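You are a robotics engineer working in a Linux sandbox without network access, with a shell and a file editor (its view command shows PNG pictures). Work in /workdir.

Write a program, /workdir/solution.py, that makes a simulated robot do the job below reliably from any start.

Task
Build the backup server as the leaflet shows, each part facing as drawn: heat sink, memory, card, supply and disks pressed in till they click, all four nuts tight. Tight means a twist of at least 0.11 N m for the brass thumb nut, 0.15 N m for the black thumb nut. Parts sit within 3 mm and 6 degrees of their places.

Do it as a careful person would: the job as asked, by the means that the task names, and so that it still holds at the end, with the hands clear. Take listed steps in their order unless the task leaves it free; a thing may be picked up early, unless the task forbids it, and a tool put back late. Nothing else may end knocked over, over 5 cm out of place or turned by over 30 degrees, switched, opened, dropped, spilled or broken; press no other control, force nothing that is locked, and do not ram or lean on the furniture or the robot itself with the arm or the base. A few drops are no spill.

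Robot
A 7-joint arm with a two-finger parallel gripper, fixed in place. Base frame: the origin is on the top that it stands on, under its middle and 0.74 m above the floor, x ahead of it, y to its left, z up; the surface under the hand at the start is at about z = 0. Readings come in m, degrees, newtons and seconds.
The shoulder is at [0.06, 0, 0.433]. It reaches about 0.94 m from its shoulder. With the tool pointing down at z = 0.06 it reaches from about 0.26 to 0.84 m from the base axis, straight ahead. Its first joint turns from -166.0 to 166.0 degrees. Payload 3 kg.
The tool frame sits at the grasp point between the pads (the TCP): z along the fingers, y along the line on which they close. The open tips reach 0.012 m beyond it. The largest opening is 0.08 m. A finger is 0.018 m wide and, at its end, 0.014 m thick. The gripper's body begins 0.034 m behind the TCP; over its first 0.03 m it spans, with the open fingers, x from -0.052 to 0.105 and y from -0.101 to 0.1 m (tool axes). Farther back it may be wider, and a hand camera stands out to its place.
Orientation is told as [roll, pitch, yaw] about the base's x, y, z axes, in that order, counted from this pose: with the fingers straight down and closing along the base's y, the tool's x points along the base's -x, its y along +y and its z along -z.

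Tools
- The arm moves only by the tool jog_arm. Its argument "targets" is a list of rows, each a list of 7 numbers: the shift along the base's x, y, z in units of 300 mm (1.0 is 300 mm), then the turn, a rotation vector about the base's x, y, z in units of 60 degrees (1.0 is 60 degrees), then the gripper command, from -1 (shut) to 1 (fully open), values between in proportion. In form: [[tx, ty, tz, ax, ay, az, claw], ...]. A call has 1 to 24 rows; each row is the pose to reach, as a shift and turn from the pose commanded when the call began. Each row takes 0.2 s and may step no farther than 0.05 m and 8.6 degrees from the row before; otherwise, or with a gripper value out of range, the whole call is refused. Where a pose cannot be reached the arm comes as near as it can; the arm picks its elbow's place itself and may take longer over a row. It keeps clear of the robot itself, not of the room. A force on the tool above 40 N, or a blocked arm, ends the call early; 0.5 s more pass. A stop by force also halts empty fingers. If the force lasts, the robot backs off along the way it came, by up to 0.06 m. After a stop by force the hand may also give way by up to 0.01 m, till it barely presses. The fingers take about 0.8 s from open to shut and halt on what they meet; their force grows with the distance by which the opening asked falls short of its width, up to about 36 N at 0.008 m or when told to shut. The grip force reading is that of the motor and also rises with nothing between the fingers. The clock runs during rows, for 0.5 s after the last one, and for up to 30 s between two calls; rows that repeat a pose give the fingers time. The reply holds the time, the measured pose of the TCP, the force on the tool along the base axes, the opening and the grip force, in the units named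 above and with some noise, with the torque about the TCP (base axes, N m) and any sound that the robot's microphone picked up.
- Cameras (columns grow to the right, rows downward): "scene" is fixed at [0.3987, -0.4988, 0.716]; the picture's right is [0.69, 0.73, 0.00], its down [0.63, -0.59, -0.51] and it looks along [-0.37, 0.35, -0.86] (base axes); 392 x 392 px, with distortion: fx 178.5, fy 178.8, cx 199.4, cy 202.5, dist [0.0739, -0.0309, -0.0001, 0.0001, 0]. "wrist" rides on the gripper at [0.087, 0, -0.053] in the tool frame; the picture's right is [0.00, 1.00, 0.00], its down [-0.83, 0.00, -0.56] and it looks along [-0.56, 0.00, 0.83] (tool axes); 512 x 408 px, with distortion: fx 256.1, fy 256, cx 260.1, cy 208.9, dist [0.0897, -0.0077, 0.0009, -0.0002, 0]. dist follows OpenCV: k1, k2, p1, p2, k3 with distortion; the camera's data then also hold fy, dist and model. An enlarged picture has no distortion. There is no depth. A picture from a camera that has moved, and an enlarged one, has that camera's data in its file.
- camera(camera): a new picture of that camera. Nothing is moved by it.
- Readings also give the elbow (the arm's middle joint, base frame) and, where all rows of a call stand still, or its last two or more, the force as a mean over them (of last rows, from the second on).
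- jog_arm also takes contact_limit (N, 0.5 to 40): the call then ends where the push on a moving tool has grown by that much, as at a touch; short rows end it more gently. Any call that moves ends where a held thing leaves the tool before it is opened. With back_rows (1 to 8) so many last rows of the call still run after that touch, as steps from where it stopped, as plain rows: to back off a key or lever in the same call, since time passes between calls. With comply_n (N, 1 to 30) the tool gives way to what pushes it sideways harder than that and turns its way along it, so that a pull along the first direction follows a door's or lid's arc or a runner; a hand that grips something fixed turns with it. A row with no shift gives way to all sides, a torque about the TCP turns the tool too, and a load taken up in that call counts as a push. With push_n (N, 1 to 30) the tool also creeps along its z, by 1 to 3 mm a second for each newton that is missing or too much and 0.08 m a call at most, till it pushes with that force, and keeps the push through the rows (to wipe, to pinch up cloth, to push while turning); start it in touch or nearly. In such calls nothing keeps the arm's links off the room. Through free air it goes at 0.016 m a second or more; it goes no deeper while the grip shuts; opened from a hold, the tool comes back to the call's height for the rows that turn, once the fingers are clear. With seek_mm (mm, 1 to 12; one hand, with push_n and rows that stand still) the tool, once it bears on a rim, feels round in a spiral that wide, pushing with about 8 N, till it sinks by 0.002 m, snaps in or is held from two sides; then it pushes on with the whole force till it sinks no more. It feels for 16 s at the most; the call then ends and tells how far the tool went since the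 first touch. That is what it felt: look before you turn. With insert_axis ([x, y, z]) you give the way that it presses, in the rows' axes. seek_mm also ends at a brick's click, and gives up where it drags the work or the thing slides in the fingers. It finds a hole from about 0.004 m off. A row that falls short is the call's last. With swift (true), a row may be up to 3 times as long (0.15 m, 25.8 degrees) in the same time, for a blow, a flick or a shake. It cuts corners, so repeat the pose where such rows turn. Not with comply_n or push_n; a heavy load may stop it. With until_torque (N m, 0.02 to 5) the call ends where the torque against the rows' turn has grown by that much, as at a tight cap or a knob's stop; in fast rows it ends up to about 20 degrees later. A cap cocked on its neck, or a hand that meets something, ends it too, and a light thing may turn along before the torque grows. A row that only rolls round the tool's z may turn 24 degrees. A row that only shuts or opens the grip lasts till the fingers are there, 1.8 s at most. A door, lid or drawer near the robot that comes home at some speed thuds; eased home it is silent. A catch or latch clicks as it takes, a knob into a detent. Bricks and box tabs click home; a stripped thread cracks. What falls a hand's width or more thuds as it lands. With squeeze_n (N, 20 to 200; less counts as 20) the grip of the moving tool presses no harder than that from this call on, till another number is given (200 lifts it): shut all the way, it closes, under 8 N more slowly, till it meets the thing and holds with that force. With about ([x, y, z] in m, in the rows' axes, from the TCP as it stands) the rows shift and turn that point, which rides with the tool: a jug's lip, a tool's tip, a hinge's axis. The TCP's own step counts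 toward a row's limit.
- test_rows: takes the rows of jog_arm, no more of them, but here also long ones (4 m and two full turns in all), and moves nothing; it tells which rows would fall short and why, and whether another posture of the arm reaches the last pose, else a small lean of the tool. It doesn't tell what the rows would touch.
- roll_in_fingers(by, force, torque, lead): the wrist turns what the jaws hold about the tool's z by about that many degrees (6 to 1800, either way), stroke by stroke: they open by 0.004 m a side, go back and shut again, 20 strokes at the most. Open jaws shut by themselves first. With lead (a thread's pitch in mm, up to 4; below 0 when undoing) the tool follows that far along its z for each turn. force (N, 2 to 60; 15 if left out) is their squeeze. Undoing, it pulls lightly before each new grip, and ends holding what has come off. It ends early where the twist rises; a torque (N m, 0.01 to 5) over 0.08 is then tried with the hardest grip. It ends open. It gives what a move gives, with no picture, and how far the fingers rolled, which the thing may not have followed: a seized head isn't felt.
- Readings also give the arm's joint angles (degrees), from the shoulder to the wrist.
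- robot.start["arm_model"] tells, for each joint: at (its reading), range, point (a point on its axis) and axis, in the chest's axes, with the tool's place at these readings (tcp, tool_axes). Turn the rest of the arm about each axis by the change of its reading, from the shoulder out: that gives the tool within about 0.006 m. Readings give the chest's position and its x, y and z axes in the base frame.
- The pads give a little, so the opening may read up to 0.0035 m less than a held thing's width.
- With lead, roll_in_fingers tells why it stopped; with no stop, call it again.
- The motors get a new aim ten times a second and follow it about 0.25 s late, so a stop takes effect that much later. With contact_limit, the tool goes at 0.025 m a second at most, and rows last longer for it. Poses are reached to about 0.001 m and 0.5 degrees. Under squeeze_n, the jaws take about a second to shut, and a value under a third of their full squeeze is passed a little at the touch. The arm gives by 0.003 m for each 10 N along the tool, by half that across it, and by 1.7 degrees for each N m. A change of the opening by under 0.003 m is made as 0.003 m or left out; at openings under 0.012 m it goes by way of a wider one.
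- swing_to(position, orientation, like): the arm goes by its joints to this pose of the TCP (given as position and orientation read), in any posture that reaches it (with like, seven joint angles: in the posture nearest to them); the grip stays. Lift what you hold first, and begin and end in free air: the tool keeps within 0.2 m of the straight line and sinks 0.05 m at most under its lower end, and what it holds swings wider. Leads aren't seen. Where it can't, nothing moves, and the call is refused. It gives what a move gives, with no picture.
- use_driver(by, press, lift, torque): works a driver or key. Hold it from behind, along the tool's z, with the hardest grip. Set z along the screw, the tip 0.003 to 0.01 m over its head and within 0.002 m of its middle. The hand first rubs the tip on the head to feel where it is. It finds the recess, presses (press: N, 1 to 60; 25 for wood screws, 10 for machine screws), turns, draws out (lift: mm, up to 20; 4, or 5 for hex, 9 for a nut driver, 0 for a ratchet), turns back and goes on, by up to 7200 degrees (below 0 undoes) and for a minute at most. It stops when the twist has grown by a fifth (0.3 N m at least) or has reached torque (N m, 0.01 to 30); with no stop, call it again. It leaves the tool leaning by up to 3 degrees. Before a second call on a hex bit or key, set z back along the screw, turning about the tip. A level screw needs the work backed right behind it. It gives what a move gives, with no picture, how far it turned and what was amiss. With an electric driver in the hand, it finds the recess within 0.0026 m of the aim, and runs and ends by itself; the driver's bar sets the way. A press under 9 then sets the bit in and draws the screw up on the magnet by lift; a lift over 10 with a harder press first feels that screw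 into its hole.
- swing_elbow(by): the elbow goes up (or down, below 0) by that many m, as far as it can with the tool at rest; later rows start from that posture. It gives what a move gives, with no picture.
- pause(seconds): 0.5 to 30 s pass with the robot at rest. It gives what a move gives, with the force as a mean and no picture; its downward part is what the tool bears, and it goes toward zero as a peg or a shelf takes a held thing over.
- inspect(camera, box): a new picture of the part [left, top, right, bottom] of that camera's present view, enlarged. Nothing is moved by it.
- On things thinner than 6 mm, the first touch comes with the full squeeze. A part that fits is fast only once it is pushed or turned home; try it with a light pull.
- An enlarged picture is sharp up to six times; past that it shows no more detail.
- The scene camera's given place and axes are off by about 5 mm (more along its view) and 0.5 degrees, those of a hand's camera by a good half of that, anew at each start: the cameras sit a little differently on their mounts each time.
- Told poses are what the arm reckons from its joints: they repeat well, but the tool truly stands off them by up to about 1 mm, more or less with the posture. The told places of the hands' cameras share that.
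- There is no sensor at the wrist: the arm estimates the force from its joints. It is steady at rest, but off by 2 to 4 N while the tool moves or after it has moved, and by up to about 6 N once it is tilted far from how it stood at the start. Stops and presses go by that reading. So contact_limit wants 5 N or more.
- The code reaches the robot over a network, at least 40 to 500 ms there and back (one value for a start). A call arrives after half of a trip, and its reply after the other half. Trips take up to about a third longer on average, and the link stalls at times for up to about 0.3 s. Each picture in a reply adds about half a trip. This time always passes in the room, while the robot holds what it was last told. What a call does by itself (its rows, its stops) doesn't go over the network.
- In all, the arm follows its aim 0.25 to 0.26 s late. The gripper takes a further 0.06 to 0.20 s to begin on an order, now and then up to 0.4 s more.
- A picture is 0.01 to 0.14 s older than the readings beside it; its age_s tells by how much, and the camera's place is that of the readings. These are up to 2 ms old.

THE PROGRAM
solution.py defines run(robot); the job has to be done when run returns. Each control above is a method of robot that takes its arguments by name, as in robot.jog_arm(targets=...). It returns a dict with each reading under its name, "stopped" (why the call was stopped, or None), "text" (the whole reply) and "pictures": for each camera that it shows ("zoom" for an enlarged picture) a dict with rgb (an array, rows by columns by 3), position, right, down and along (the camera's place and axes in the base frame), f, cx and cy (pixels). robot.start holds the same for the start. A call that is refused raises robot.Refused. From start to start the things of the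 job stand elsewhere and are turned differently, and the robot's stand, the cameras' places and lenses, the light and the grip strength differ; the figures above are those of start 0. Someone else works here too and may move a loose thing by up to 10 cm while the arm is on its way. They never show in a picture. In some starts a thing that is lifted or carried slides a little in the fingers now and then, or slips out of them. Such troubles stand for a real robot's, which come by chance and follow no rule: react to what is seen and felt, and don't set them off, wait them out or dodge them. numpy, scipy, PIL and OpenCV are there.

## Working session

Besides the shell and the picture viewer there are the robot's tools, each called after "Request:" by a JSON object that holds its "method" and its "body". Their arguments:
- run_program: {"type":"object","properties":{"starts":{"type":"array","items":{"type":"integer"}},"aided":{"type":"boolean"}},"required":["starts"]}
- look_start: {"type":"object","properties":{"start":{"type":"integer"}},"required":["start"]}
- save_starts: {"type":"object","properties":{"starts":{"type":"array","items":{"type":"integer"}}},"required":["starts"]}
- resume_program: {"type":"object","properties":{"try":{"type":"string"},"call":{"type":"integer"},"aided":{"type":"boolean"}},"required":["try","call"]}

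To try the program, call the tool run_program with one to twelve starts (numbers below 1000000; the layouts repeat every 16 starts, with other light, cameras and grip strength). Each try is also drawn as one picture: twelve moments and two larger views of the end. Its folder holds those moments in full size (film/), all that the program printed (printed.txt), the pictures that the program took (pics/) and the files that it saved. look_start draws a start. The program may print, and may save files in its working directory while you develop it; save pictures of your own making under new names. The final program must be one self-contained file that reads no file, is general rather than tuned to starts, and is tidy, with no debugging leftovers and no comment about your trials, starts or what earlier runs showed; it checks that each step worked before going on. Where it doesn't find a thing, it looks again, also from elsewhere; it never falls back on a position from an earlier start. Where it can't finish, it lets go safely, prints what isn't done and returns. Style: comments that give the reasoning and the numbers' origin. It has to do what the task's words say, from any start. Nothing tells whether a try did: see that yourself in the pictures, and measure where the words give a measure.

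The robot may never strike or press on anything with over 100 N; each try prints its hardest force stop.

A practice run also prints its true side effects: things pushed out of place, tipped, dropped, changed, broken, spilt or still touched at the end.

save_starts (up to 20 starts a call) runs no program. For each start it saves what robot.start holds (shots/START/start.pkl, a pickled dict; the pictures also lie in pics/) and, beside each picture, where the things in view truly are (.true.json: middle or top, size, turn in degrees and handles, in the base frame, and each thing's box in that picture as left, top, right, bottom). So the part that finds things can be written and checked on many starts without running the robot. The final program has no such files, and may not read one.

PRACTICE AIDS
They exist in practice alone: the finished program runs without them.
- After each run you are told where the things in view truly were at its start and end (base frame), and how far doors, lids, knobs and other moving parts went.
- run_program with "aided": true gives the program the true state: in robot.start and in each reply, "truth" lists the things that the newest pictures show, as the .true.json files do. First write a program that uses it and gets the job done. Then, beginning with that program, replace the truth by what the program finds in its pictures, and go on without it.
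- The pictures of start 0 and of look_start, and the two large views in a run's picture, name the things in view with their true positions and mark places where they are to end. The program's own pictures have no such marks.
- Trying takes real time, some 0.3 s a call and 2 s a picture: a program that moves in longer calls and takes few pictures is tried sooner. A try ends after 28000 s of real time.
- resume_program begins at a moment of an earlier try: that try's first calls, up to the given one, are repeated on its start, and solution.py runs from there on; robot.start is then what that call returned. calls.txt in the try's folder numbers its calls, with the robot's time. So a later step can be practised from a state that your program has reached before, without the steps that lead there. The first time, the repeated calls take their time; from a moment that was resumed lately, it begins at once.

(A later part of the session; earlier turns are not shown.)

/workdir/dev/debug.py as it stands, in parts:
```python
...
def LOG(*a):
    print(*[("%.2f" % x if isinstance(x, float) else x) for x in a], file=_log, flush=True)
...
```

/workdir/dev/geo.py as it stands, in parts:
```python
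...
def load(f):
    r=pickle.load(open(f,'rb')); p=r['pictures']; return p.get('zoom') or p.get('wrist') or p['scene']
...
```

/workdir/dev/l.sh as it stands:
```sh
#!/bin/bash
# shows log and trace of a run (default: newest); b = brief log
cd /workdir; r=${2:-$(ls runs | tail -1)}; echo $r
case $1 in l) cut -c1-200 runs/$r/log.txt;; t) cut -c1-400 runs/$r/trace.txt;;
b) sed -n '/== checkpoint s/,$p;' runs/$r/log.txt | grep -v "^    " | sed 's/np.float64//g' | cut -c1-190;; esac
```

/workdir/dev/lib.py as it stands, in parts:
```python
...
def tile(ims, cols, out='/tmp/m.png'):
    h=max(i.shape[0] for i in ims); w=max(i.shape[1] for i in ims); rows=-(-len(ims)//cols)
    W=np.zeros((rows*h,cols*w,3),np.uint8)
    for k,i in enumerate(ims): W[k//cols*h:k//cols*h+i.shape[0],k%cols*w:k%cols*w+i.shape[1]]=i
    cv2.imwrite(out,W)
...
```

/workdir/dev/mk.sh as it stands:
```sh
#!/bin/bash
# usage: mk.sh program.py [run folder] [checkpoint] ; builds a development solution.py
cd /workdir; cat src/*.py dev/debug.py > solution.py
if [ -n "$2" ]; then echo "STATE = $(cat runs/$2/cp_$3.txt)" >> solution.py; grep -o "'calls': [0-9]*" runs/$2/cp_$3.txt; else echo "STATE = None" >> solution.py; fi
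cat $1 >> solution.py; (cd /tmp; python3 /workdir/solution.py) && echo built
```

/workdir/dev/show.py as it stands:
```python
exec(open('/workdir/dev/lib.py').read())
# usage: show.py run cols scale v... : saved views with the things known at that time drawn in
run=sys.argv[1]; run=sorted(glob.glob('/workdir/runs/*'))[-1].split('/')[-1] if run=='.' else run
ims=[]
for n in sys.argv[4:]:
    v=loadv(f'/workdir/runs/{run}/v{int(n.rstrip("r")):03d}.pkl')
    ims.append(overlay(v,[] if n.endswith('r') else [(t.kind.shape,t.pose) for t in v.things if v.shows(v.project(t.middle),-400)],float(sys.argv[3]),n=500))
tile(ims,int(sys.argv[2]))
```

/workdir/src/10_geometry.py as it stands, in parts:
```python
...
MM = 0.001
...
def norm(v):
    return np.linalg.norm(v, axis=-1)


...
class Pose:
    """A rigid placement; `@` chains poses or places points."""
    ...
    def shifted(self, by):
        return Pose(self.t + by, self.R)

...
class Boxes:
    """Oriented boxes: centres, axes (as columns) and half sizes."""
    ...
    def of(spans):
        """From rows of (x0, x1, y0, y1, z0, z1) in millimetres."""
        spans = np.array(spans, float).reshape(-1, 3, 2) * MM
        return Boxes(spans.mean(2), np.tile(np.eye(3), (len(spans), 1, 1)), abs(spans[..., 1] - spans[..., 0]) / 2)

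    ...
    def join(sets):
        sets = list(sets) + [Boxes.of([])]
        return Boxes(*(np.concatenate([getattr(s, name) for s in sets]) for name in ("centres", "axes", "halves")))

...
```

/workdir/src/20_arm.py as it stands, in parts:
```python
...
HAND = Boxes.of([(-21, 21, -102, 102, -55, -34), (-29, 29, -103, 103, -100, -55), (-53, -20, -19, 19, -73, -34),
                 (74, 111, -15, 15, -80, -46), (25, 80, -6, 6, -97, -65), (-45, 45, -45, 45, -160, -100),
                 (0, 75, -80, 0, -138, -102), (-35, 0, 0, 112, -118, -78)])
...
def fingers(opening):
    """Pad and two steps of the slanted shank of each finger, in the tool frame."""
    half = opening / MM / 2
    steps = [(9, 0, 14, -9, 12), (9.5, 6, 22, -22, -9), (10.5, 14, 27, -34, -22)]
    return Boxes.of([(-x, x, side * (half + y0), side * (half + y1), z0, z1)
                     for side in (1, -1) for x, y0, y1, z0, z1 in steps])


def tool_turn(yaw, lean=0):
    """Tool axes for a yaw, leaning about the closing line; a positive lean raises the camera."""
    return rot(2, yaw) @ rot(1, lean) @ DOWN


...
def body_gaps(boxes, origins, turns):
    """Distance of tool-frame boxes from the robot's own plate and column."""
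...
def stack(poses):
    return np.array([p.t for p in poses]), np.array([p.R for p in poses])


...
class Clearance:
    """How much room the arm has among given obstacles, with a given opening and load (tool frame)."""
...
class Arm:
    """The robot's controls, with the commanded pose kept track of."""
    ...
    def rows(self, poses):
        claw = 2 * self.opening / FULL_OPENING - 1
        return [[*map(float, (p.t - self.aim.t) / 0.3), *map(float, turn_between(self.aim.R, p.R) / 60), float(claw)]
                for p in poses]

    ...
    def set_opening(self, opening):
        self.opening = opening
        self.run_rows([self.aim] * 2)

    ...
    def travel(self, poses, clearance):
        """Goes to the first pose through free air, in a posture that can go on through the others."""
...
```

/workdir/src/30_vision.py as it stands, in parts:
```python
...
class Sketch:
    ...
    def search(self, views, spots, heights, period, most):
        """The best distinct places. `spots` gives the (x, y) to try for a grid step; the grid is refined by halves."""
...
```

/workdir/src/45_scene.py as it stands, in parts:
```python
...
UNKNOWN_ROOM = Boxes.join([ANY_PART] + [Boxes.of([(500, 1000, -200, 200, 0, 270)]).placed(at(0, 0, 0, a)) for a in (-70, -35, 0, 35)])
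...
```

```bash
cd /workdir && dev/l.sh t 027_start3 | sed -n '/^748 /,/^760 /p' | cut -c1-330;  dev/l.sh t 027_start3 | sed -n '/^488 /,/^497 /p' | cut -c1-330; dev/l.sh t 027_start3 | grep -n -i "stopped\|force above\|40 N" | grep -v "torque\|contact" | head -5| cut -c1-330; python3 dev/show.py 027_start9 3 0.8 50 51 52r
```

```text
748 jog_arm 5 {} t 1370.5 [ 436.3 -293.1  142. ] [0.1, 0.0, -0.1] F [0.3, 1.4, 1.3] T [-0.13, -0.07, -0.01] w 0.0382 0.0  | roll: [200.0, -220.0] / stops so far: 1, the hardest at 40 N
749 jog_arm 7 {'contact_limit': 7} t 1372.5 [ 436.3 -293.1  121.5] [0.1, 0.0, -0.1] F [-0.2, 0.8, 1.3] T [-0.08, -0.14, -0.05] w 0.0382 0.1  | roll: [200.0, -220.0] / stops so far: 1, the hardest at 40 N
750 jog_arm 2 {} t 1373.7 [ 436.3 -293.   121.5] [0.1, 0.1, -0.1] F [-0.3, 1.3, 1.4] T [-0.12, -0.12, -0.05] w 0.03 42.5  | mean force: [-0.29, 1.11, 1.52] / roll: [200.0, -220.0] / stops so far: 1, the hardest at 40 N
751 jog_arm 6 {} t 1375.5 [ 436.  -292.8  146.9] [0.1, 0.0, -0.1] F [0.2, 1.6, -4.1] T [-0.11, -0.15, -0.12] w 0.03 42.1  | roll: [200.0, -220.0] / stops so far: 1, the hardest at 40 N
752 jog_arm 5 {} t 1377.1 [ 435.9 -292.8  197. ] [0.1, 0.1, -0.1] F [1.2, -0.3, -3.4] T [0.05, -0.11, -0.04] w 0.03 41.8  | mean force: [0.8, -0.12, -2.96] / roll: [200.0, -170.0] / stops so far: 1, the hardest at 40 N
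753 test_rows would fall short: row 9, 10, 11, 12, 13 (row 9: joint 2, 4 at its end (1 is at the shoulder); short by 0.012 m and 0.0 degrees; another posture of the arm reaches the last pose)
754 test_rows would fall short: row 9, 10, 11, 12, 13 (row 9: joint 2, 4 at its end (1 is at the shoulder); short by 0.012 m and 15.0 degrees; another posture of the arm reaches the last pose)
755 test_rows would fall short: row 10, 11, 12, 13 (row 10: joint 2, 4 at its end (1 is at the shoulder); short by 0.031 m and 0.0 degrees; another posture of the arm reaches the last pose)
756 test_rows would fall short: row 10, 11, 12, 13 (row 10: joint 2, 4 at its end (1 is at the shoulder); short by 0.031 m and 0.0 degrees; another posture of the arm reaches the last pose)
757 test_rows would fall short: row 9, 10, 11, 12, 13 (row 9: joint 2, 4 at its end (1 is at the shoulder); short by 0.012 m and 0.0 degrees; another posture of the arm reaches the last pose)
758 test_rows would fall short: row 9, 10, 11, 12, 13 (row 9: the arm would meet the robot's body; short by 0.028 m and 28.0 degrees; another posture of the arm reaches the last pose)
759 jog_arm 3 {} t 1379.0 [ 435.9 -292.8  197. ] [0.1, 0.1, -0.1] F [1.2, -0.3, -3.3] T [0.05, -0.11, -0.04] w 0.03 42.3  | mean force: [1.18, -0.28, -3.35] / roll: [200.0, -170.0] / stops so far: 1, the hardest at 40 N
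760 test_rows would fall short: row 9, 10, 11, 12, 13 (row 9: joint 2, 4 at its end (1 is at the shoulder); short by 0.012 m and 0.0 degrees; another posture of the arm reaches the last pose)
488 jog_arm 6 {} t 1038.3 [197.3 368.6  55.5] [0.0, -0.1, -88.3] F [-1.0, 0.1, -1.1] T [-0.03, -0.23, -0.17] w 0.0316 42.1  | roll: [20.0, -360.0]
489 jog_arm 5 {} t 1039.9 [197.3 368.7  94.8] [0.0, -0.1, -88.3] F [-0.5, 0.7, -2.3] T [0.06, -0.19, -0.08] w 0.0316 41.7  | mean force: [-0.71, 0.9, -2.07] / roll: [10.0, -360.0]
490 test_rows would fall short: row 9 (row 9: the arm would meet the robot's body; short by 0.016 m and 5.0 degrees; another posture of the arm reaches the last pose)
491 test_rows every row is in reach
492 jog_arm 24 {} t 1045.5 [289.9 137.1 126.6] [0.1, 0.1, 65.8] F [-0.6, 1.4, -1.1] T [-0.18, -0.24, -0.08] w 0.0316 42.2  | roll: [220.0, -150.0]
493 jog_arm 19 {} t 1048.9 [259.1  34.1 126.4] [0.5, -0.4, 149.8] F [-0.4, 0.1, -1.6] T [0.03, -0.07, -0.04] w 0.0316 41.8  | out of reach, approached as far as the arm can: row 13 (row 13: joint 4, 7 at its end (1 is at the shoulder); short by 0.005 m and 3.0 degrees) / roll: [30.0, 0.0]
494 jog_arm 3 {} t 1050.1 [259.1  34.  126.3] [0.0, -0.4, 149.8] F [-0.7, 0.3, -1.1] T [0.0, -0.12, -0.07] w 0.0316 41.6  | mean force: [-0.65, 0.32, -1.18] / roll: [30.0, 0.0]
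495 test_rows would fall short: row 2, 3, 4, 5, 6, 7, 8, 9, 10, 11, 12, 13 (row 2: joint 4, 7 at its end (1 is at the shoulder); short by 0.005 m and 3.0 degrees; another posture of the arm reaches the last pose)
496 test_rows would fall short: row 1, 2, 3, 4, 5, 6, 7, 8, 9, 10, 11, 12, 13 (row 1: joint 4, 7 at its end (1 is at the shoulder); short by 0.027 m and 0.0 degrees; another posture of the arm reaches the last pose)
497 test_rows would fall short: row 6, 7, 8, 9, 10, 11, 12, 13 (row 6: joint 4, 7 at its end (1 is at the shoulder); short by 0.009 m and 5.0 degrees; another posture of the arm reaches the last pose)
663:662 jog_arm 2 {} t 1265.6 [373.4  40.2  40.9] [0.0, 0.3, -90.1] F [1.6, 1.7, 0.9] T [-0.12, 0.0, -0.03] w 0.054 0.1  | mean force: [0.14, 0.28, 0.73] / roll: [90.0, -360.0] / stops so far: 1, the hardest at 40 N / stopped in row 1: the force on the tool passed its limit at 40 N (the readings are from after the stop); the com
664:663 jog_arm 6 {} t 1267.4 [373.4  39.9  61. ] [0.0, 0.3, -90.1] F [0.2, 1.2, -1.4] T [-0.18, -0.07, -0.09] w 0.048 0.1  | roll: [100.0, -360.0] / stops so far: 1, the hardest at 40 N
665:664 jog_arm 3 {} t 1268.6 [373.8  39.6  90.8] [0.0, 0.3, -90.1] F [0.5, 0.8, 0.4] T [-0.12, -0.08, 0.01] w 0.048 0.1  | roll: [90.0, -360.0] / stops so far: 1, the hardest at 40 N
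667:666 jog_arm 3 {} t 1270.1 [373.9  39.5  90.8] [0.0, 0.3, -90.1] F [0.6, 0.8, 0.3] T [-0.12, -0.09, 0.03] w 0.048 0.1  | mean force: [0.55, 0.74, 0.32] / roll: [90.0, -360.0] / stops so far: 1, the hardest at 40 N
668:667 jog_arm 2 {} t 1271.4 [373.9  39.5  90.7] [0.0, 0.3, -90.1] F [0.6, 0.8, 0.3] T [-0.12, -0.1, 0.03] w 0.024 0.2  | mean force: [0.56, 0.77, 0.32] / roll: [90.0, -360.0] / stops so far: 1, the hardest at 40 N
```

View /workdir/runs/027_start9/film.png

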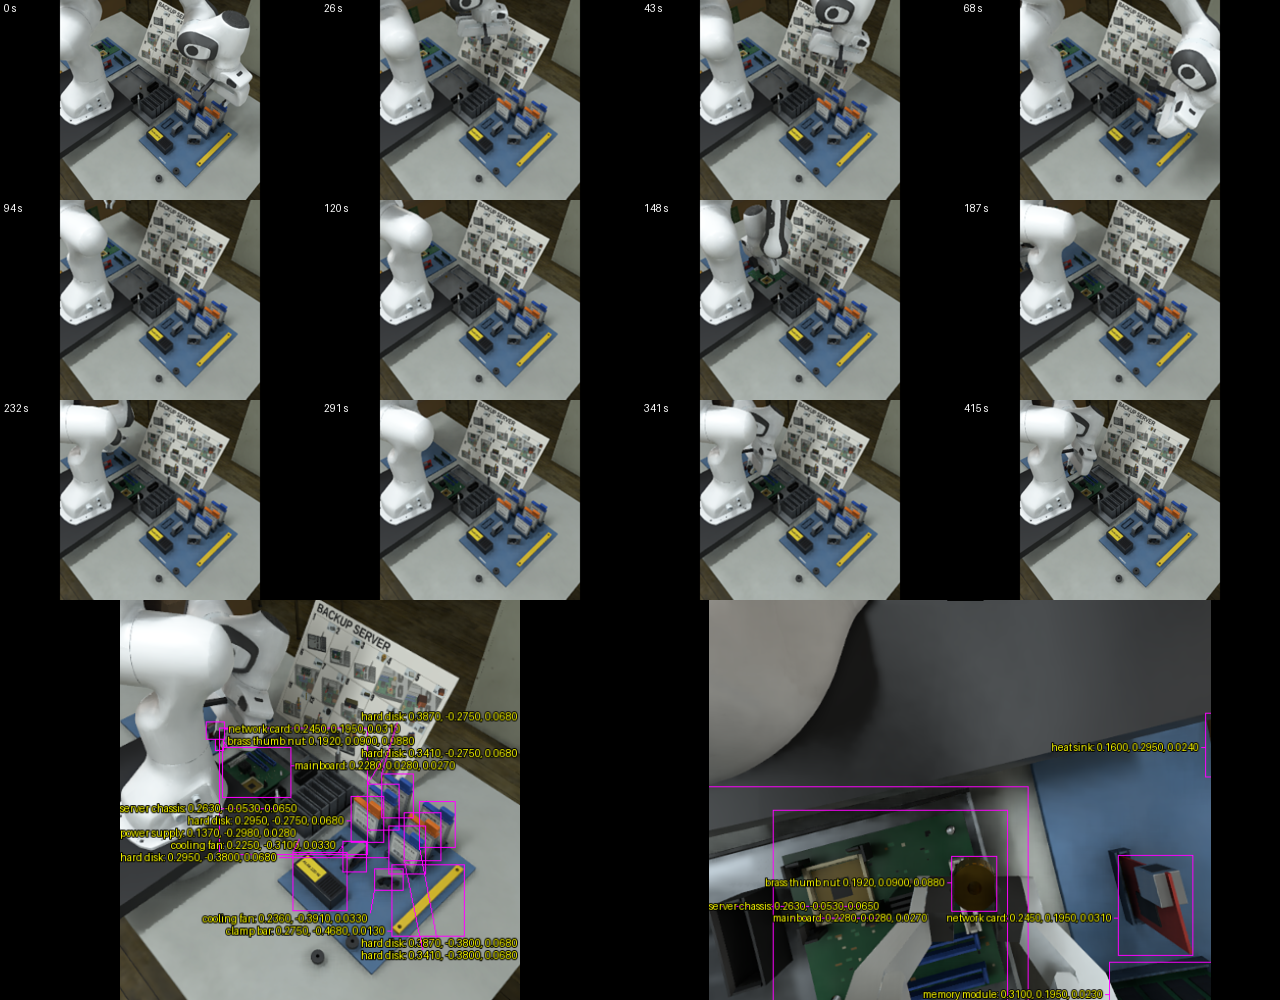

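```bash
cd /workdir && grep -E "^(657|658|659|660|661|662) " runs/027_start3/trace.txt | cut -c1-700; cat dev/explore.py | head -60
```

```text
657 jog_arm 2 {} t 1257.2 [373.   40.1  57.9] [0.2, 0.1, -90.1] F [-0.4, 0.5, -3.5] T [-0.15, -0.31, -0.1] w 0.044 41.6  | roll: [100.0, -360.0]
658 jog_arm 2 {} t 1258.2 [373.  40.  59.] [0.2, 0.1, -90.1] F [0.0, 0.5, -4.4] T [-0.13, -0.28, -0.09] w 0.044 41.7  | roll: [100.0, -360.0]
659 jog_arm 11 {'contact_limit': 7} t 1260.8 [373.1  39.9  42.7] [0.1, 0.1, -90.1] F [0.6, -0.4, -1.3] T [0.02, -0.07, -0.09] w 0.044 42.1  | roll: [90.0, -360.0] / stopped in row 10: the force on the tool changed by as much as was asked; the commanded pose now lies on the row's line, as far along as the tool got
660 jog_arm 6 {'push_n': 14, 'insert_axis': [0, 0, -1]} t 1262.6 [373.1  40.1  41.3] [0.1, 0.2, -90.0] F [-1.7, 2.9, 5.3] T [0.13, -1.01, 0.04] w 0.044 42.1  | mean force: [-1.49, 0.55, 8.4] / roll: [90.0, -360.0] / heard: snap
661 jog_arm 2 {} t 1263.6 [373.1  40.1  41.1] [0.1, 0.1, -90.0] F [-1.4, -1.2, 3.1] T [0.13, -1.06, -0.01] w 0.044 41.7  | roll: [90.0, -360.0]
662 jog_arm 2 {} t 1265.6 [373.4  40.2  40.9] [0.0, 0.3, -90.1] F [1.6, 1.7, 0.9] T [-0.12, 0.0, -0.03] w 0.054 0.1  | mean force: [0.14, 0.28, 0.73] / roll: [90.0, -360.0] / stops so far: 1, the hardest at 40 N / stopped in row 1: the force on the tool passed its limit at 40 N (the readings are from after the stop); the commanded pose is now the measured one
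import numpy as np, cv2, pickle, math
from scipy.spatial.transform import Rotation as Rot
R0 = np.diag([-1.0, 1.0, -1.0])
def ori2R(o): return Rot.from_euler('xyz', o, degrees=True).as_matrix() @ R0
def R2ori(R): return Rot.from_matrix(R @ R0).as_euler('xyz', degrees=True)
def Rz(a): return Rot.from_euler('z', a, degrees=True).as_matrix()
class Arm:
    def __init__(s, robot):
        s.r = robot; s.last = robot.start
        s.p = np.array(robot.start['position'], float); s.R = ori2R(robot.start['orientation']); s.claw = 1.0; s.n=0
    def rows(s, p, R, step=0.045, astep=8.0):
        d = np.asarray(p) - s.p; rv = Rot.from_matrix(R @ s.R.T).as_rotvec(degrees=True)
        n = max(1, int(math.ceil(max(np.linalg.norm(d) / step, np.linalg.norm(rv) / astep))))
        return d, rv, n
    def move(s, p, R=None, step=0.045, astep=8.0, hold=1, **kw):
        R = s.R if R is None else R
        while True:
            d, rv, n = s.rows(p, R, step, astep)
            k = min(n, 24 - hold)
            rows = [list(d * i / n / 0.3) + list(rv * i / n / 60) + [s.claw] for i in range(1, k + 1)]
            rows += [rows[-1]] * hold
            s.last = s.r.jog_arm(targets=[[float(x) for x in r] for r in rows], **kw)
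            if s.last['stopped']:
                s.p = np.array(s.last['position']); s.R = ori2R(s.last['orientation']); return s.last
            s.p = s.p + d * k / n; s.R = Rot.from_rotvec(rv * k / n, degrees=True).as_matrix() @ s.R
            if k == n: return s.last
    def shot(s, name, box=None, cam='wrist'):
        r = s.r.camera(camera=cam) if box is None else s.r.inspect(camera=cam, box=box)
        pic = r['pictures'][cam if box is None else 'zoom']
        cv2.imwrite(name + '.png', pic['rgb'][:, :, ::-1])
        pickle.dump({k: v for k, v in r.items()}, open(name + '.pkl', 'wb'))
        return pic
CAM_T = np.array([0.0865, 0, -0.055])
def look_pose(target, dist, tilt, yaw):
    """camera at dist from target, view axis tilted `tilt` deg from straight down (towards hand's forward)"""
    R = ori2R([0, 34.2 - tilt, yaw])
    along = R @ np.array([-0.562, 0, 0.827])
    cam = np.asarray(target) - along * dist
    return cam - R @ CAM_T, R
def brief(r):
    return ' | '.join(l for l in r['text'].split('\n') if not l.startswith(('chest','elbow')))
def grip(a, claw, n=2, **kw):
    a.claw = claw
    a.last = a.r.jog_arm(targets=[[0,0,0,0,0,0,claw]]*n, **kw); return a.last
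import numpy as np
from scipy.spatial.transform import Rotation as Rot
S=np.array([0.06,0,0.433]); UP=np.array([0.0825,0,0.316]); FORE=np.array([-0.0825,0,0.384]); TOOL=np.array([-0.088,0,0.207])
LIM=np.array([[-164.0, 164.0], [-99.0, 99.0], [-164.0, 164.0], [6.0, 174.0], [-164.0, 164.0], [-33.0, 179.0], [-209.0, 119.0]])
R0=np.diag([-1.,1,-1])
def rot(axis,a):
    a=np.radians(np.asarray(a,float)); c,s=np.cos(a),np.sin(a); R=np.zeros(a.shape+(3,3)); i,j=[(1,2),(2,0),(0,1)][axis]
    R[...,axis,axis]=1; R[...,i,i]=c; R[...,j,j]=c; R[...,j,i]=s; R[...,i,j]=-s; return R
def fk(q):
    q=np.asarray(q,float)
    R3=rot(2,q[...,0])@rot(1,q[...,1])@rot(2,q[...,2]); E=S+R3@UP; R4=R3@rot(1,q[...,3]); W=E+R4@FORE
    R6=R4@rot(2,q[...,4])@rot(1,q[...,5]); return W+R6@TOOL, R6@rot(2,q[...,6]), E, W
wrap=lambda a:(a+180)%360-180
def ik(p,R,step=2.0):
    q7=np.arange(LIM[6,0],LIM[6,1]+.1,step); R6=R@rot(2,-q7); W=p-R6@TOOL; d=np.linalg.norm(W-S,axis=1)
    a,b=np.linalg.norm(UP),np.linalg.norm(FORE); c=(d*d-a*a-b*b)/(2*a*b); ok=abs(c)<1
```

View /tmp/m.png

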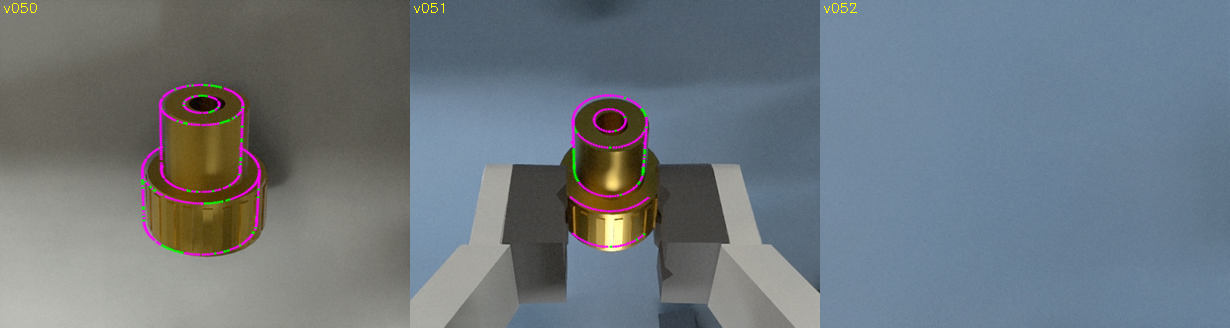

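```bash
cd /workdir && cat > dev/probe.py <<'EOF'
def run(robot):
    arm=Arm(robot); rnd=np.random.default_rng(1); out=[]
    arm.set_opening(0.024)
    cl=Clearance(UNKNOWN_ROOM,0.024)
    for yaw0,yaws,n in ((0,(-60,60),330),(90,(50,130),120),(180,(130,230),200),(-90,(-130,-50),120)):
        try: arm.travel([Pose([0.36,0,0.2],tool_turn(yaw0))],cl)
        except Trouble as t: print(yaw0,t); continue
        for i in range(n):
            yaw=rnd.uniform(*yaws); lean=rnd.uniform(-5,55) if yaw0==0 else rnd.uniform(-40,10) if yaw0==180 else rnd.uniform(-15,15)
            y=rnd.uniform(-0.2,0.2); z=rnd.choice([0.02,0.04,0.06,0.09,0.12,0.15,0.2]); R=tool_turn(yaw,lean)
            a,b=Pose([0.34,y,z],R),Pose([0.10,y,z],R)
            t=robot.test_rows(targets=arm.rows([a,b]))['text']
            out.append((yaw0,y,z,yaw,lean,t))
    pickle.dump(out,open('probe.pkl','wb'))
EOF
dev/mk.sh dev/probe.py
```

```text
built
```

Request:
{"method": "run_program", "body": {"starts": [9]}}

```text
start 9: the program ran to its end; ended at 310 s after 630 calls; force stops 0; side effects: none; picture: runs/028_start9/film.png
truly, at the start (base frame, m): server chassis middle [0.263, -0.053, 0.065], turned -89.0 degrees; mainboard middle [0.315, 0.335, 0.02], turned -90.0 degrees; cooling fan middle [0.236, -0.391, 0.033], turned -137.0 degrees; cooling fan middle [0.225, -0.31, 0.033], turned -90.0 degrees; clamp bar middle [0.275, -0.468, 0.013], turned -90.0 degrees; brass thumb nut middle [0.052, 0.321, 0.009], turned -16.0 degrees; memory module middle [0.36, 0.195, 0.023], turned -90.0 degrees; memory module middle [0.31, 0.195, 0.023], turned -90.0 degrees; network card middle [0.245, 0.195, 0.031], turned -90.0 degrees; power supply middle [0.137, -0.298,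 0.028], turned -90.0 degrees; hard disk middle [0.341, -0.275, 0.068], turned -90.0 degrees; hard disk middle [0.295, -0.275, 0.068], turned -90.0 degrees; hard disk middle [0.387, -0.275, 0.068], turned -90.0 degrees; hard disk middle [0.387, -0.38, 0.068], turned -90.0 degrees; hard disk middle [0.341, -0.38, 0.068], turned -90.0 degrees; hard disk middle [0.295, -0.38, 0.068], turned -90.0 degrees
truly, at the end (base frame, m): server chassis middle [0.263, -0.053, 0.065], turned -89.0 degrees; mainboard middle [0.315, 0.335, 0.02], turned -90.0 degrees; cooling fan middle [0.236, -0.391, 0.033], turned -137.0 degrees; cooling fan middle [0.225, -0.31, 0.033], turned -90.0 degrees; clamp bar middle [0.275, -0.468, 0.013], turned -90.0 degrees; brass thumb nut middle [0.052, 0.321, 0.009], turned -16.0 degrees; memory module middle [0.36, 0.195, 0.023], turned -90.0 degrees; memory module middle [0.31, 0.195, 0.023], turned -90.0 degrees; network card middle [0.245, 0.195, 0.031], turned -90.0 degrees; power supply middle [0.137, -0.298, 0.028], turned -90.0 degrees; hard disk middle [0.341, -0.275, 0.068], turned -90.0 degrees; hard disk middle [0.295, -0.275, 0.068], turned -90.0 degrees; hard disk middle [0.387, -0.275, 0.068], turned -90.0 degrees; hard disk middle [0.387, -0.38, 0.068], turned -90.0 degrees; hard disk middle [0.341, -0.38, 0.068], turned -90.0 degrees; hard disk middle [0.295, -0.38, 0.068], turned -90.0 degrees
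180 found no clear way to [0.36 0.   0.2 ]
```

```bash
cd /workdir && cat > /tmp/t.py <<'EOF'
exec(open('/workdir/dev/lib.py').read())
import collections
d=pickle.load(open('/workdir/runs/028_start9/probe.pkl','rb')); S=[]; c=collections.Counter()
for yaw0,y,z,yaw,lean,t in d:
    m=re.search(r"row (\d): (.*?); short by ([\d.]+) m and ([\d.]+) deg",t)
    c[(yaw0,m and m[1],m and m[2][:22])]+=1
    if m and m[1]=='2' and 'body' in m[2] and float(m[4])<1: S.append((0.10+float(m[3]),y,z,yaw,lean))
print(c.most_common(12))
S=np.array(S); np.save('/tmp/S.npy',S)
P=[Pose(s[:3],tool_turn(s[3],s[4])) for s in S]; o,T=stack(P)
mov=Boxes.join([HAND,fingers(0.024)])
per=np.array([body_gaps(Boxes(mov.centres[i:i+1],mov.axes[i:i+1],mov.halves[i:i+1]),o,T) for i in range(len(mov.centres))]).T
g=per.min(1)/MM
import matplotlib; matplotlib.use('Agg'); import matplotlib.pyplot as plt
f,ax=plt.subplots(2,2,figsize=(12,8)); ax=ax.ravel()
cam=np.array([p@np.array([0.092,0,-0.063]) for p in P]); k=abs(S[:,3])<60
s=ax[0].scatter(cam[k,1],cam[k,2],c=g[k],cmap='jet',vmin=-10,vmax=40); plt.colorbar(s); ax[0].set_title('cam y,z: my gap')
s=ax[1].scatter(cam[k,1],cam[k,2],c=cam[k,0],cmap='jet'); plt.colorbar(s); ax[1].set_title('cam y,z: cam x')
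s=ax[2].scatter(S[~k,1],S[~k,2]+np.random.rand((~k).sum())*.01,c=g[~k],cmap='jet',vmin=-10,vmax=40); plt.colorbar(s); ax[2].set_title('side: tcp y,z: my gap')
s=ax[3].scatter(S[:,3],g,c=S[:,2],cmap='jet'); plt.colorbar(s)
plt.savefig('/tmp/m.png',dpi=90)
EOF
OPENBLAS_NUM_THREADS=1 python3 /tmp/t.py
```

```text
[((0, '2', 'the arm would meet the'), 249), ((-90, '2', 'the arm would meet the'), 93), ((90, '2', 'the arm would meet the'), 85), ((0, '2', 'joint 4 at its end (1 '), 54), ((-90, '2', 'joint 4 at its end (1 '), 19), ((0, None, None), 18), ((90, '2', 'joint 4 at its end (1 '), 18), ((90, None, None), 10), ((0, '2', 'joint 2, 4 at its end '), 6), ((90, '2', 'joint 4, 7 at its end '), 5), ((-90, None, None), 5), ((0, '2', 'joint 4, 6 at its end '), 2)]Traceback (most recent call last):
  File "/tmp/t.py", line 14, in <module>
    import matplotlib; matplotlib.use('Agg'); import matplotlib.pyplot as plt
    ^^^^^^^^^^^^^^^^^
ModuleNotFoundError: No module named 'matplotlib'
```

View /tmp/m.png

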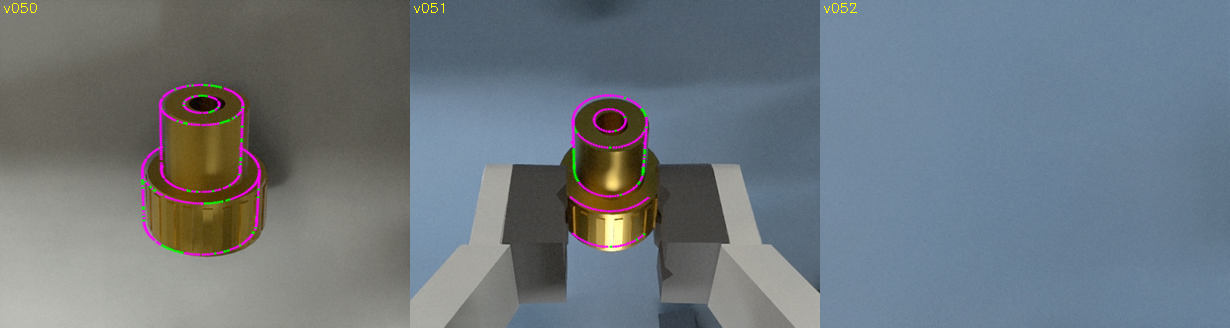

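```bash
cd /workdir && cat >> dev/lib.py <<'EOF'
def scatter(x,y,c,lim,title='',size=(560,380),text=False):
    im=np.full((size[1],size[0],3),255,np.uint8); x=np.array(x,float); y=np.array(y,float)
    fx=lambda v:45+(v-x.min())/(np.ptp(x)+1e-9)*(size[0]-65); fy=lambda v:size[1]-25-(v-y.min())/(np.ptp(y)+1e-9)*(size[1]-50)
    col=cv2.applyColorMap(np.clip((np.array(c)-lim[0])/(lim[1]-lim[0])*255,0,255).astype(np.uint8)[:,None],cv2.COLORMAP_JET)[:,0]
    for v in np.linspace(x.min(),x.max(),7): cv2.putText(im,'%.0f'%v,(int(fx(v))-12,size[1]-6),0,0.4,(0,0,0))
    for v in np.linspace(y.min(),y.max(),7): cv2.putText(im,'%.0f'%v,(2,int(fy(v))+4),0,0.4,(0,0,0))
    for a,b,k,v in zip(x,y,col,c):
        if text: cv2.putText(im,'%.0f'%v,(int(fx(a))-8,int(fy(b))+4),0,0.35,tuple(int(0.75*q) for q in k))
        else: cv2.circle(im,(int(fx(a)),int(fy(b))),4,tuple(map(int,k)),-1)
    cv2.putText(im,title,(50,14),0,0.45,(0,0,0)); return im
EOF
sed -i '/^import matplotlib/,$d' /tmp/t.py; cat >> /tmp/t.py <<'EOF'
cam=np.array([p@np.array([0.092,0,-0.063]) for p in P])/MM; k=abs(S[:,3])<60
tile([scatter(cam[k,1],cam[k,2],g[k],(-10,40),'cam y,z: my gap',(750,450),1),scatter(cam[k,1],cam[k,2],cam[k,0],(60,200),'cam x',(750,450),1),
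 scatter(S[~k,1]/MM,S[~k,2]/MM+np.random.rand((~k).sum())*15,g[~k],(-10,40),'side tcp y,z gap',(750,400),1),scatter(S[:,3],g,per.argmin(1),(0,8),'yaw, gap, box',(750,400),1)],2)
EOF
OPENBLAS_NUM_THREADS=1 python3 /tmp/t.py >/dev/null
```

```text
(no output)
```

View /tmp/m.png

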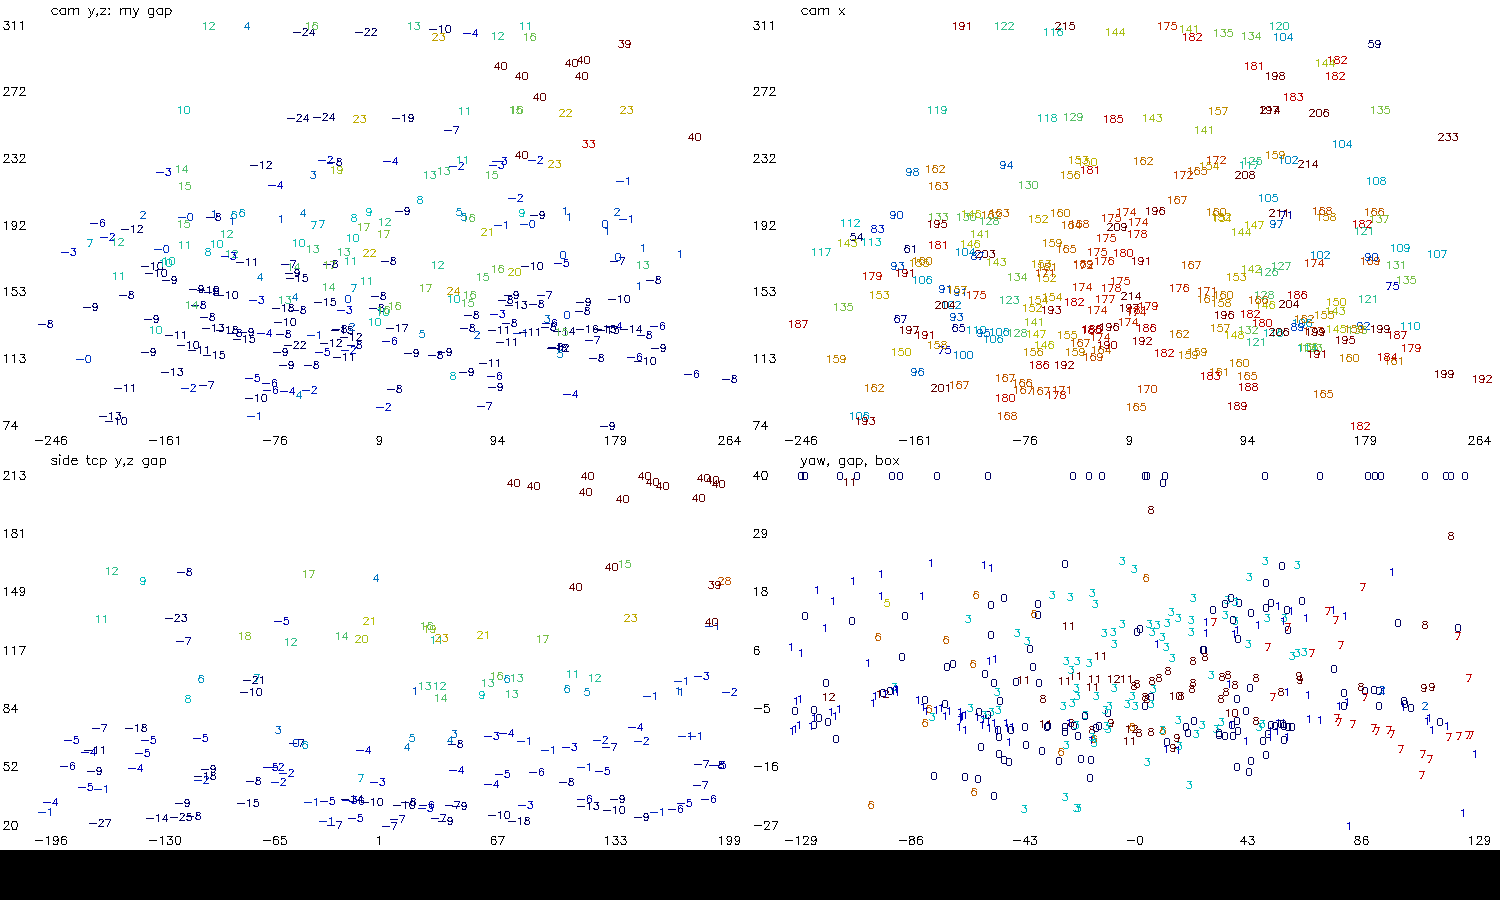

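```bash
cd /workdir && cat > /tmp/t2.py <<'EOF'
exec(open('/workdir/dev/lib.py').read())
S=np.load('/tmp/S.npy'); S=S[(S[:,2]<0.16)]
P=[Pose(s[:3],tool_turn(s[3],s[4])) for s in S]; o,T=stack(P)
base=np.array([(-21, 21, -102, 102, -55, -34), (-29, 29, -103, 103, -100, -55), (-53, -20, -19, 19, -73, -34),
                 (74, 111, -15, 15, -80, -46), (25, 80, -6, 6, -97, -65), (-45, 45, -45, 45, -160, -100),
                 (0, 75, -80, 0, -138, -102), (-35, 0, 0, 112, -118, -78)],float)
H=np.array([100,130,160,190,220,260,320,500.])
def gaps(x,per=False):
    mov=Boxes.join([Boxes.of(base),fingers(0.024)])
    plate=Boxes.of([(-300,x[0],x[1],x[2],x[3],x[4])])
    g1=mov.gaps(o,T,plate)
    zs=np.linspace(100,500,41); r=np.interp(zs,H,np.r_[x[5:12],x[11]])
    cx=60+np.interp(zs,(100,240),(x[12],0))
    axis=np.c_[cx,0*zs,zs]*MM
    local=np.einsum("nji,nkj->nki",T,axis-o[:,None]); local=np.einsum("mji,nkmj->nkmi",mov.axes,local[:,:,None]-mov.centres)
    g2=(norm(np.maximum(abs(local)-mov.halves,0))-r[:,None]*MM).min((1,2))
    return (g1/MM,g2/MM) if per else np.minimum(g1,g2)/MM
x0=np.array([143,-140,210,55,115,100,95,90,80,78,78,78,0.])
r=least_squares(lambda x:np.r_[gaps(x),(x-x0)/15],x0,loss='cauchy',f_scale=3,diff_step=None,x_scale=1)
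print(r.x); g1,g2=gaps(r.x,1); g=np.minimum(g1,g2); print(np.percentile(g,[2,10,25,50,75,90,95,98]))
cam=np.array([p@np.array([0.092,0,-0.063]) for p in P])/MM; k=abs(S[:,3])<35
mov=Boxes.join([HAND,fingers(0.024)]); per=np.array([body_gaps(Boxes(mov.centres[i:i+1],mov.axes[i:i+1],mov.halves[i:i+1]),o,T) for i in range(len(mov.centres))]).T
tile([scatter(cam[k,1],cam[k,2],g[k],(-10,20),'cam y,z: my gap',(750,450),1),scatter(S[:,3],g,per.argmin(1),(0,8),'yaw, gap, box',(750,450),1)],2)
EOF
OPENBLAS_NUM_THREADS=1 python3 /tmp/t2.py
```

```text
[ 143.532 -128.25   213.445   66.126   96.161   74.309   69.065   87.603   84.385   62.512   43.943   80.841    8.01 ]
[-15.018  -5.132  -2.526   0.143   3.235   6.804  10.802  24.476]
```

View /tmp/m.png

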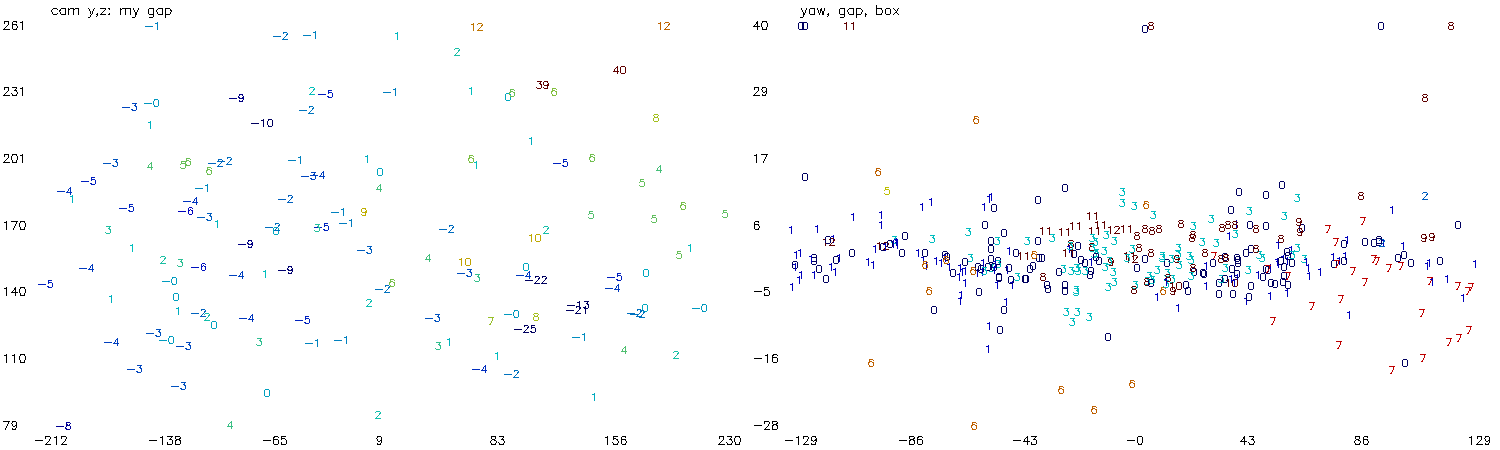

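```bash
cd /workdir && cat > /tmp/t2.py <<'EOF'
exec(open('/workdir/dev/lib.py').read())
S=np.load('/tmp/S.npy'); print(np.unique((S[:,0]*1000).round(),return_counts=True)); S=S[(S[:,2]<0.16)]
P=[Pose(s[:3],tool_turn(s[3],s[4])) for s in S]; o,T=stack(P)
base=np.array([(-21, 21, -102, 102, -55, -34), (-29, 29, -103, 103, -100, -55), (-53, -20, -19, 19, -73, -34),
                 (74, 111, -15, 15, -80, -46), (25, 80, -6, 6, -97, -65), (-45, 45, -45, 45, -160, -100)],float)
def gaps(x,per=False):
    mov=Boxes.join([Boxes.of(base),fingers(0.024)])
    plate=Boxes.of([(-300,x[0],x[1],x[2],x[3],x[4])])
    g1=mov.gaps(o,T,plate)
    zs=np.linspace(240,500,14)
    balls=np.r_[np.c_[60+0*zs,0*zs,zs,x[5]+0*zs],np.linspace([60,0,x[6],x[7]],[60,0,x[8],x[9]],6),np.linspace([x[14],x[10],x[11],x[12]],[60,0,x[6],x[13]],6)]*MM
    local=np.einsum("nji,nkj->nki",T,balls[:,:3]-o[:,None]); local=np.einsum("mji,nkmj->nkmi",mov.axes,local[:,:,None]-mov.centres)
    g2=(norm(np.maximum(abs(local)-mov.halves,0))-balls[:,3:]).min((1,2))
    return (g1/MM,g2/MM) if per else np.minimum(g1,g2)/MM
x0=np.array([143,-135,210,55,100, 65, 150,90,200,85, 80,150,75,85,60.])
r=least_squares(lambda x:np.r_[gaps(x),(x-x0)/15],x0,loss='cauchy',f_scale=3,x_scale=1)
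print(r.x); g1,g2=gaps(r.x,1); g=np.minimum(g1,g2); print(np.percentile(g,[2,10,25,50,75,90,95,98]))
cam=np.array([p@np.array([0.092,0,-0.063]) for p in P])/MM; k=abs(S[:,3])<35
mov=Boxes.join([Boxes.of(base),fingers(0.024)]); per=np.array([body_gaps(Boxes(mov.centres[i:i+1],mov.axes[i:i+1],mov.halves[i:i+1]),o,T) for i in range(len(mov.centres))]).T
tile([scatter(cam[k,1],cam[k,2],g[k],(-10,20),'cam y,z: my gap',(750,450),1),scatter(S[:,3],g,per.argmin(1)+20*(g2<g1),(0,28),'yaw, gap, box',(750,450),1)],2)
EOF
OPENBLAS_NUM_THREADS=1 python3 /tmp/t2.py
```

```text
(array([107., 109., 117., 118., 124., 126., 127., 130., 133., 134., 135., 136., 138., 139., 141., 142., 144., 145., 147., 148., 149., 151., 152., 153., 154., 155., 156., 157., 158., 160., 161., 162.,
       163., 165., 166., 167., 168., 169., 170., 171., 172., 173., 174., 175., 176., 177., 178., 180., 181., 183., 184., 185., 186., 187., 188., 189., 190., 191., 192., 193., 194., 195., 196., 197.,
       199., 200., 201., 202., 204., 205., 207., 208., 209., 210., 211., 213., 214., 216., 217., 218., 219., 220., 221., 222., 223., 224., 225., 226., 227., 228., 229., 231., 232., 233., 234., 235.,
       237., 238., 240., 241., 243., 244., 246., 247., 249., 250., 251., 252., 253., 255., 256., 258., 259., 261., 262., 264., 265., 271., 276., 280., 289., 292., 301., 307., 310., 316.]), array([ 1,  2,  1,  1,  1,  1,  1,  2,  1,  1,  1,  1,  3,  2,  1,  1,  1,  3,  1,  3,  2,  5,  1,  2,  4,  1,  2,  3,  1,  3,  1,  3,  5,  2,  2,  1,  2,  5,  2,  5,  3,  2,  5,  1,  2,  4,  6,  2,
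        7,  9,  2,  1,  2,  2,  2,  4,  4,  1,  1,  3,  1,  4,  6,  1,  3,  1,  1,  3,  1,  4,  6,  5,  3,  3,  2,  3,  3,  6,  5,  2,  8,  6,  1,  4,  6,  1,  4,  6,  2,  2,  3,  2,  5,  1,  7,  5,
        7,  7,  9,  3,  8,  7,  5, 14, 12, 18,  1, 17,  4,  9,  7,  2,  2,  1,  9,  1,  3,  1,  1,  1,  1,  3,  1,  1,  1,  1]))
[ 143.392 -128.744  213.552   66.102   96.456   54.392  166.945   91.113  188.39    87.002   70.675  164.262   50.392   93.092   53.241]
[-9.361 -4.6   -2.45  -0.019  3.301  6.478  8.991 28.239]
```

View /tmp/m.png

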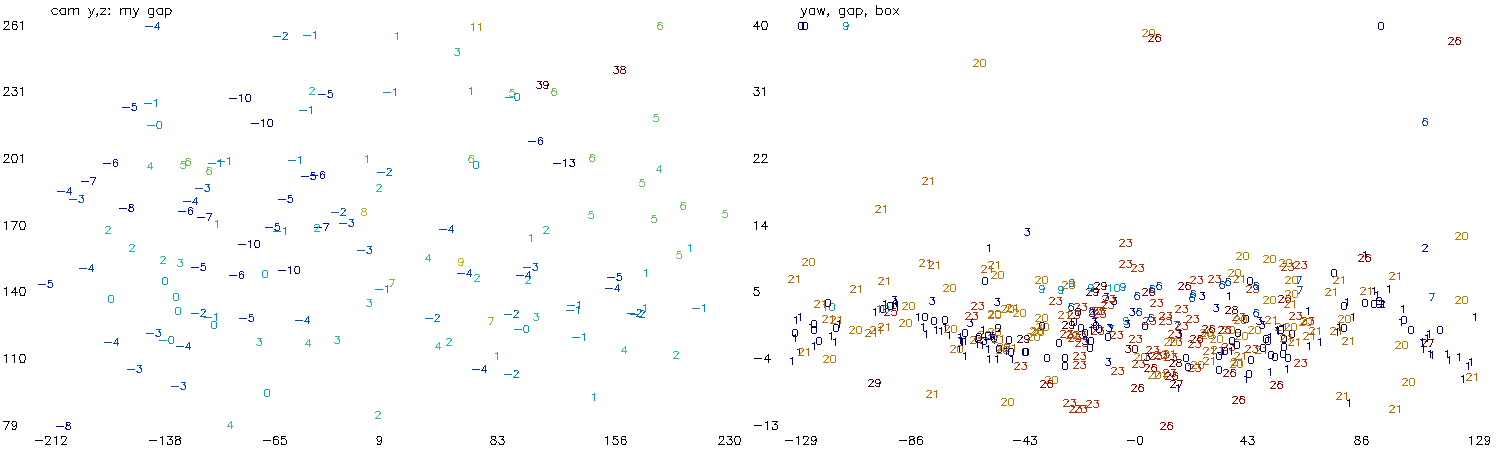

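```bash
cd /workdir && python3 - <<'EOF' > dev/probe.py
import numpy as np
S=np.load('/tmp/S.npy'); S=S[S[:,2]<0.1]; S=S[np.random.default_rng(0).permutation(len(S))[:30]]
print('S=',S.round(4).tolist())
print('''def run(robot):
    arm=Arm(robot); out=[]
    arm.set_opening(0.024)
    for s in S:
        line=''
        for d in (-8,-4,0,4,8,14,20,30):
            b=Pose([s[0]+d*MM,s[1],s[2]],tool_turn(s[3],s[4]))
            t0=time.time(); t=robot.test_rows(targets=arm.rows([arm.aim.shifted(0.9*Z),b]))['text']
            line+='A' if 'another posture' in t else 'n' if 'no clear posture' in t else '?'
        LOG(np.array(s),line,time.time()-t0)
    LOG(t)
''')
EOF
dev/mk.sh dev/probe.py
```

```text
built
```

Request:
{"method": "run_program", "body": {"starts": [9]}}

```text
start 9: the program ran to its end; ended at 104 s after 241 calls; force stops 0; side effects: none; picture: runs/029_start9/film.png
truly, at the start (base frame, m): server chassis middle [0.263, -0.053, 0.065], turned -89.0 degrees; mainboard middle [0.315, 0.335, 0.02], turned -90.0 degrees; cooling fan middle [0.236, -0.391, 0.033], turned -137.0 degrees; cooling fan middle [0.225, -0.31, 0.033], turned -90.0 degrees; clamp bar middle [0.275, -0.468, 0.013], turned -90.0 degrees; brass thumb nut middle [0.052, 0.321, 0.009], turned -16.0 degrees; memory module middle [0.36, 0.195, 0.023], turned -90.0 degrees; memory module middle [0.31, 0.195, 0.023], turned -90.0 degrees; network card middle [0.245, 0.195, 0.031], turned -90.0 degrees; power supply middle [0.137, -0.298, 0.028], turned -90.0 degrees; hard disk middle [0.341, -0.275, 0.068], turned -90.0 degrees; hard disk middle [0.295, -0.275, 0.068], turned -90.0 degrees; hard disk middle [0.387, -0.275, 0.068], turned -90.0 degrees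; hard disk middle [0.387, -0.38, 0.068], turned -90.0 degrees; hard disk middle [0.341, -0.38, 0.068], turned -90.0 degrees; hard disk middle [0.295, -0.38, 0.068], turned -90.0 degrees
truly, at the end (base frame, m): server chassis middle [0.263, -0.053, 0.065], turned -89.0 degrees; mainboard middle [0.315, 0.335, 0.02], turned -90.0 degrees; cooling fan middle [0.236, -0.391, 0.033], turned -137.0 degrees; cooling fan middle [0.225, -0.31, 0.033], turned -90.0 degrees; clamp bar middle [0.275, -0.468, 0.013], turned -90.0 degrees; brass thumb nut middle [0.052, 0.321, 0.009], turned -16.0 degrees; memory module middle [0.36, 0.195, 0.023], turned -90.0 degrees; memory module middle [0.31, 0.195, 0.023], turned -90.0 degrees; network card middle [0.245, 0.195, 0.031], turned -90.0 degrees; power supply middle [0.137, -0.298, 0.028], turned -90.0 degrees; hard disk middle [0.341, -0.275, 0.068], turned -90.0 degrees; hard disk middle [0.295, -0.275, 0.068], turned -90.0 degrees; hard disk middle [0.387, -0.275, 0.068], turned -90.0 degrees; hard disk middle [0.387, -0.38, 0.068], turned -90.0 degrees; hard disk middle [0.341, -0.38, 0.068], turned -90.0 degrees; hard disk middle [0.295, -0.38, 0.068], turned -90.0 degrees
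```

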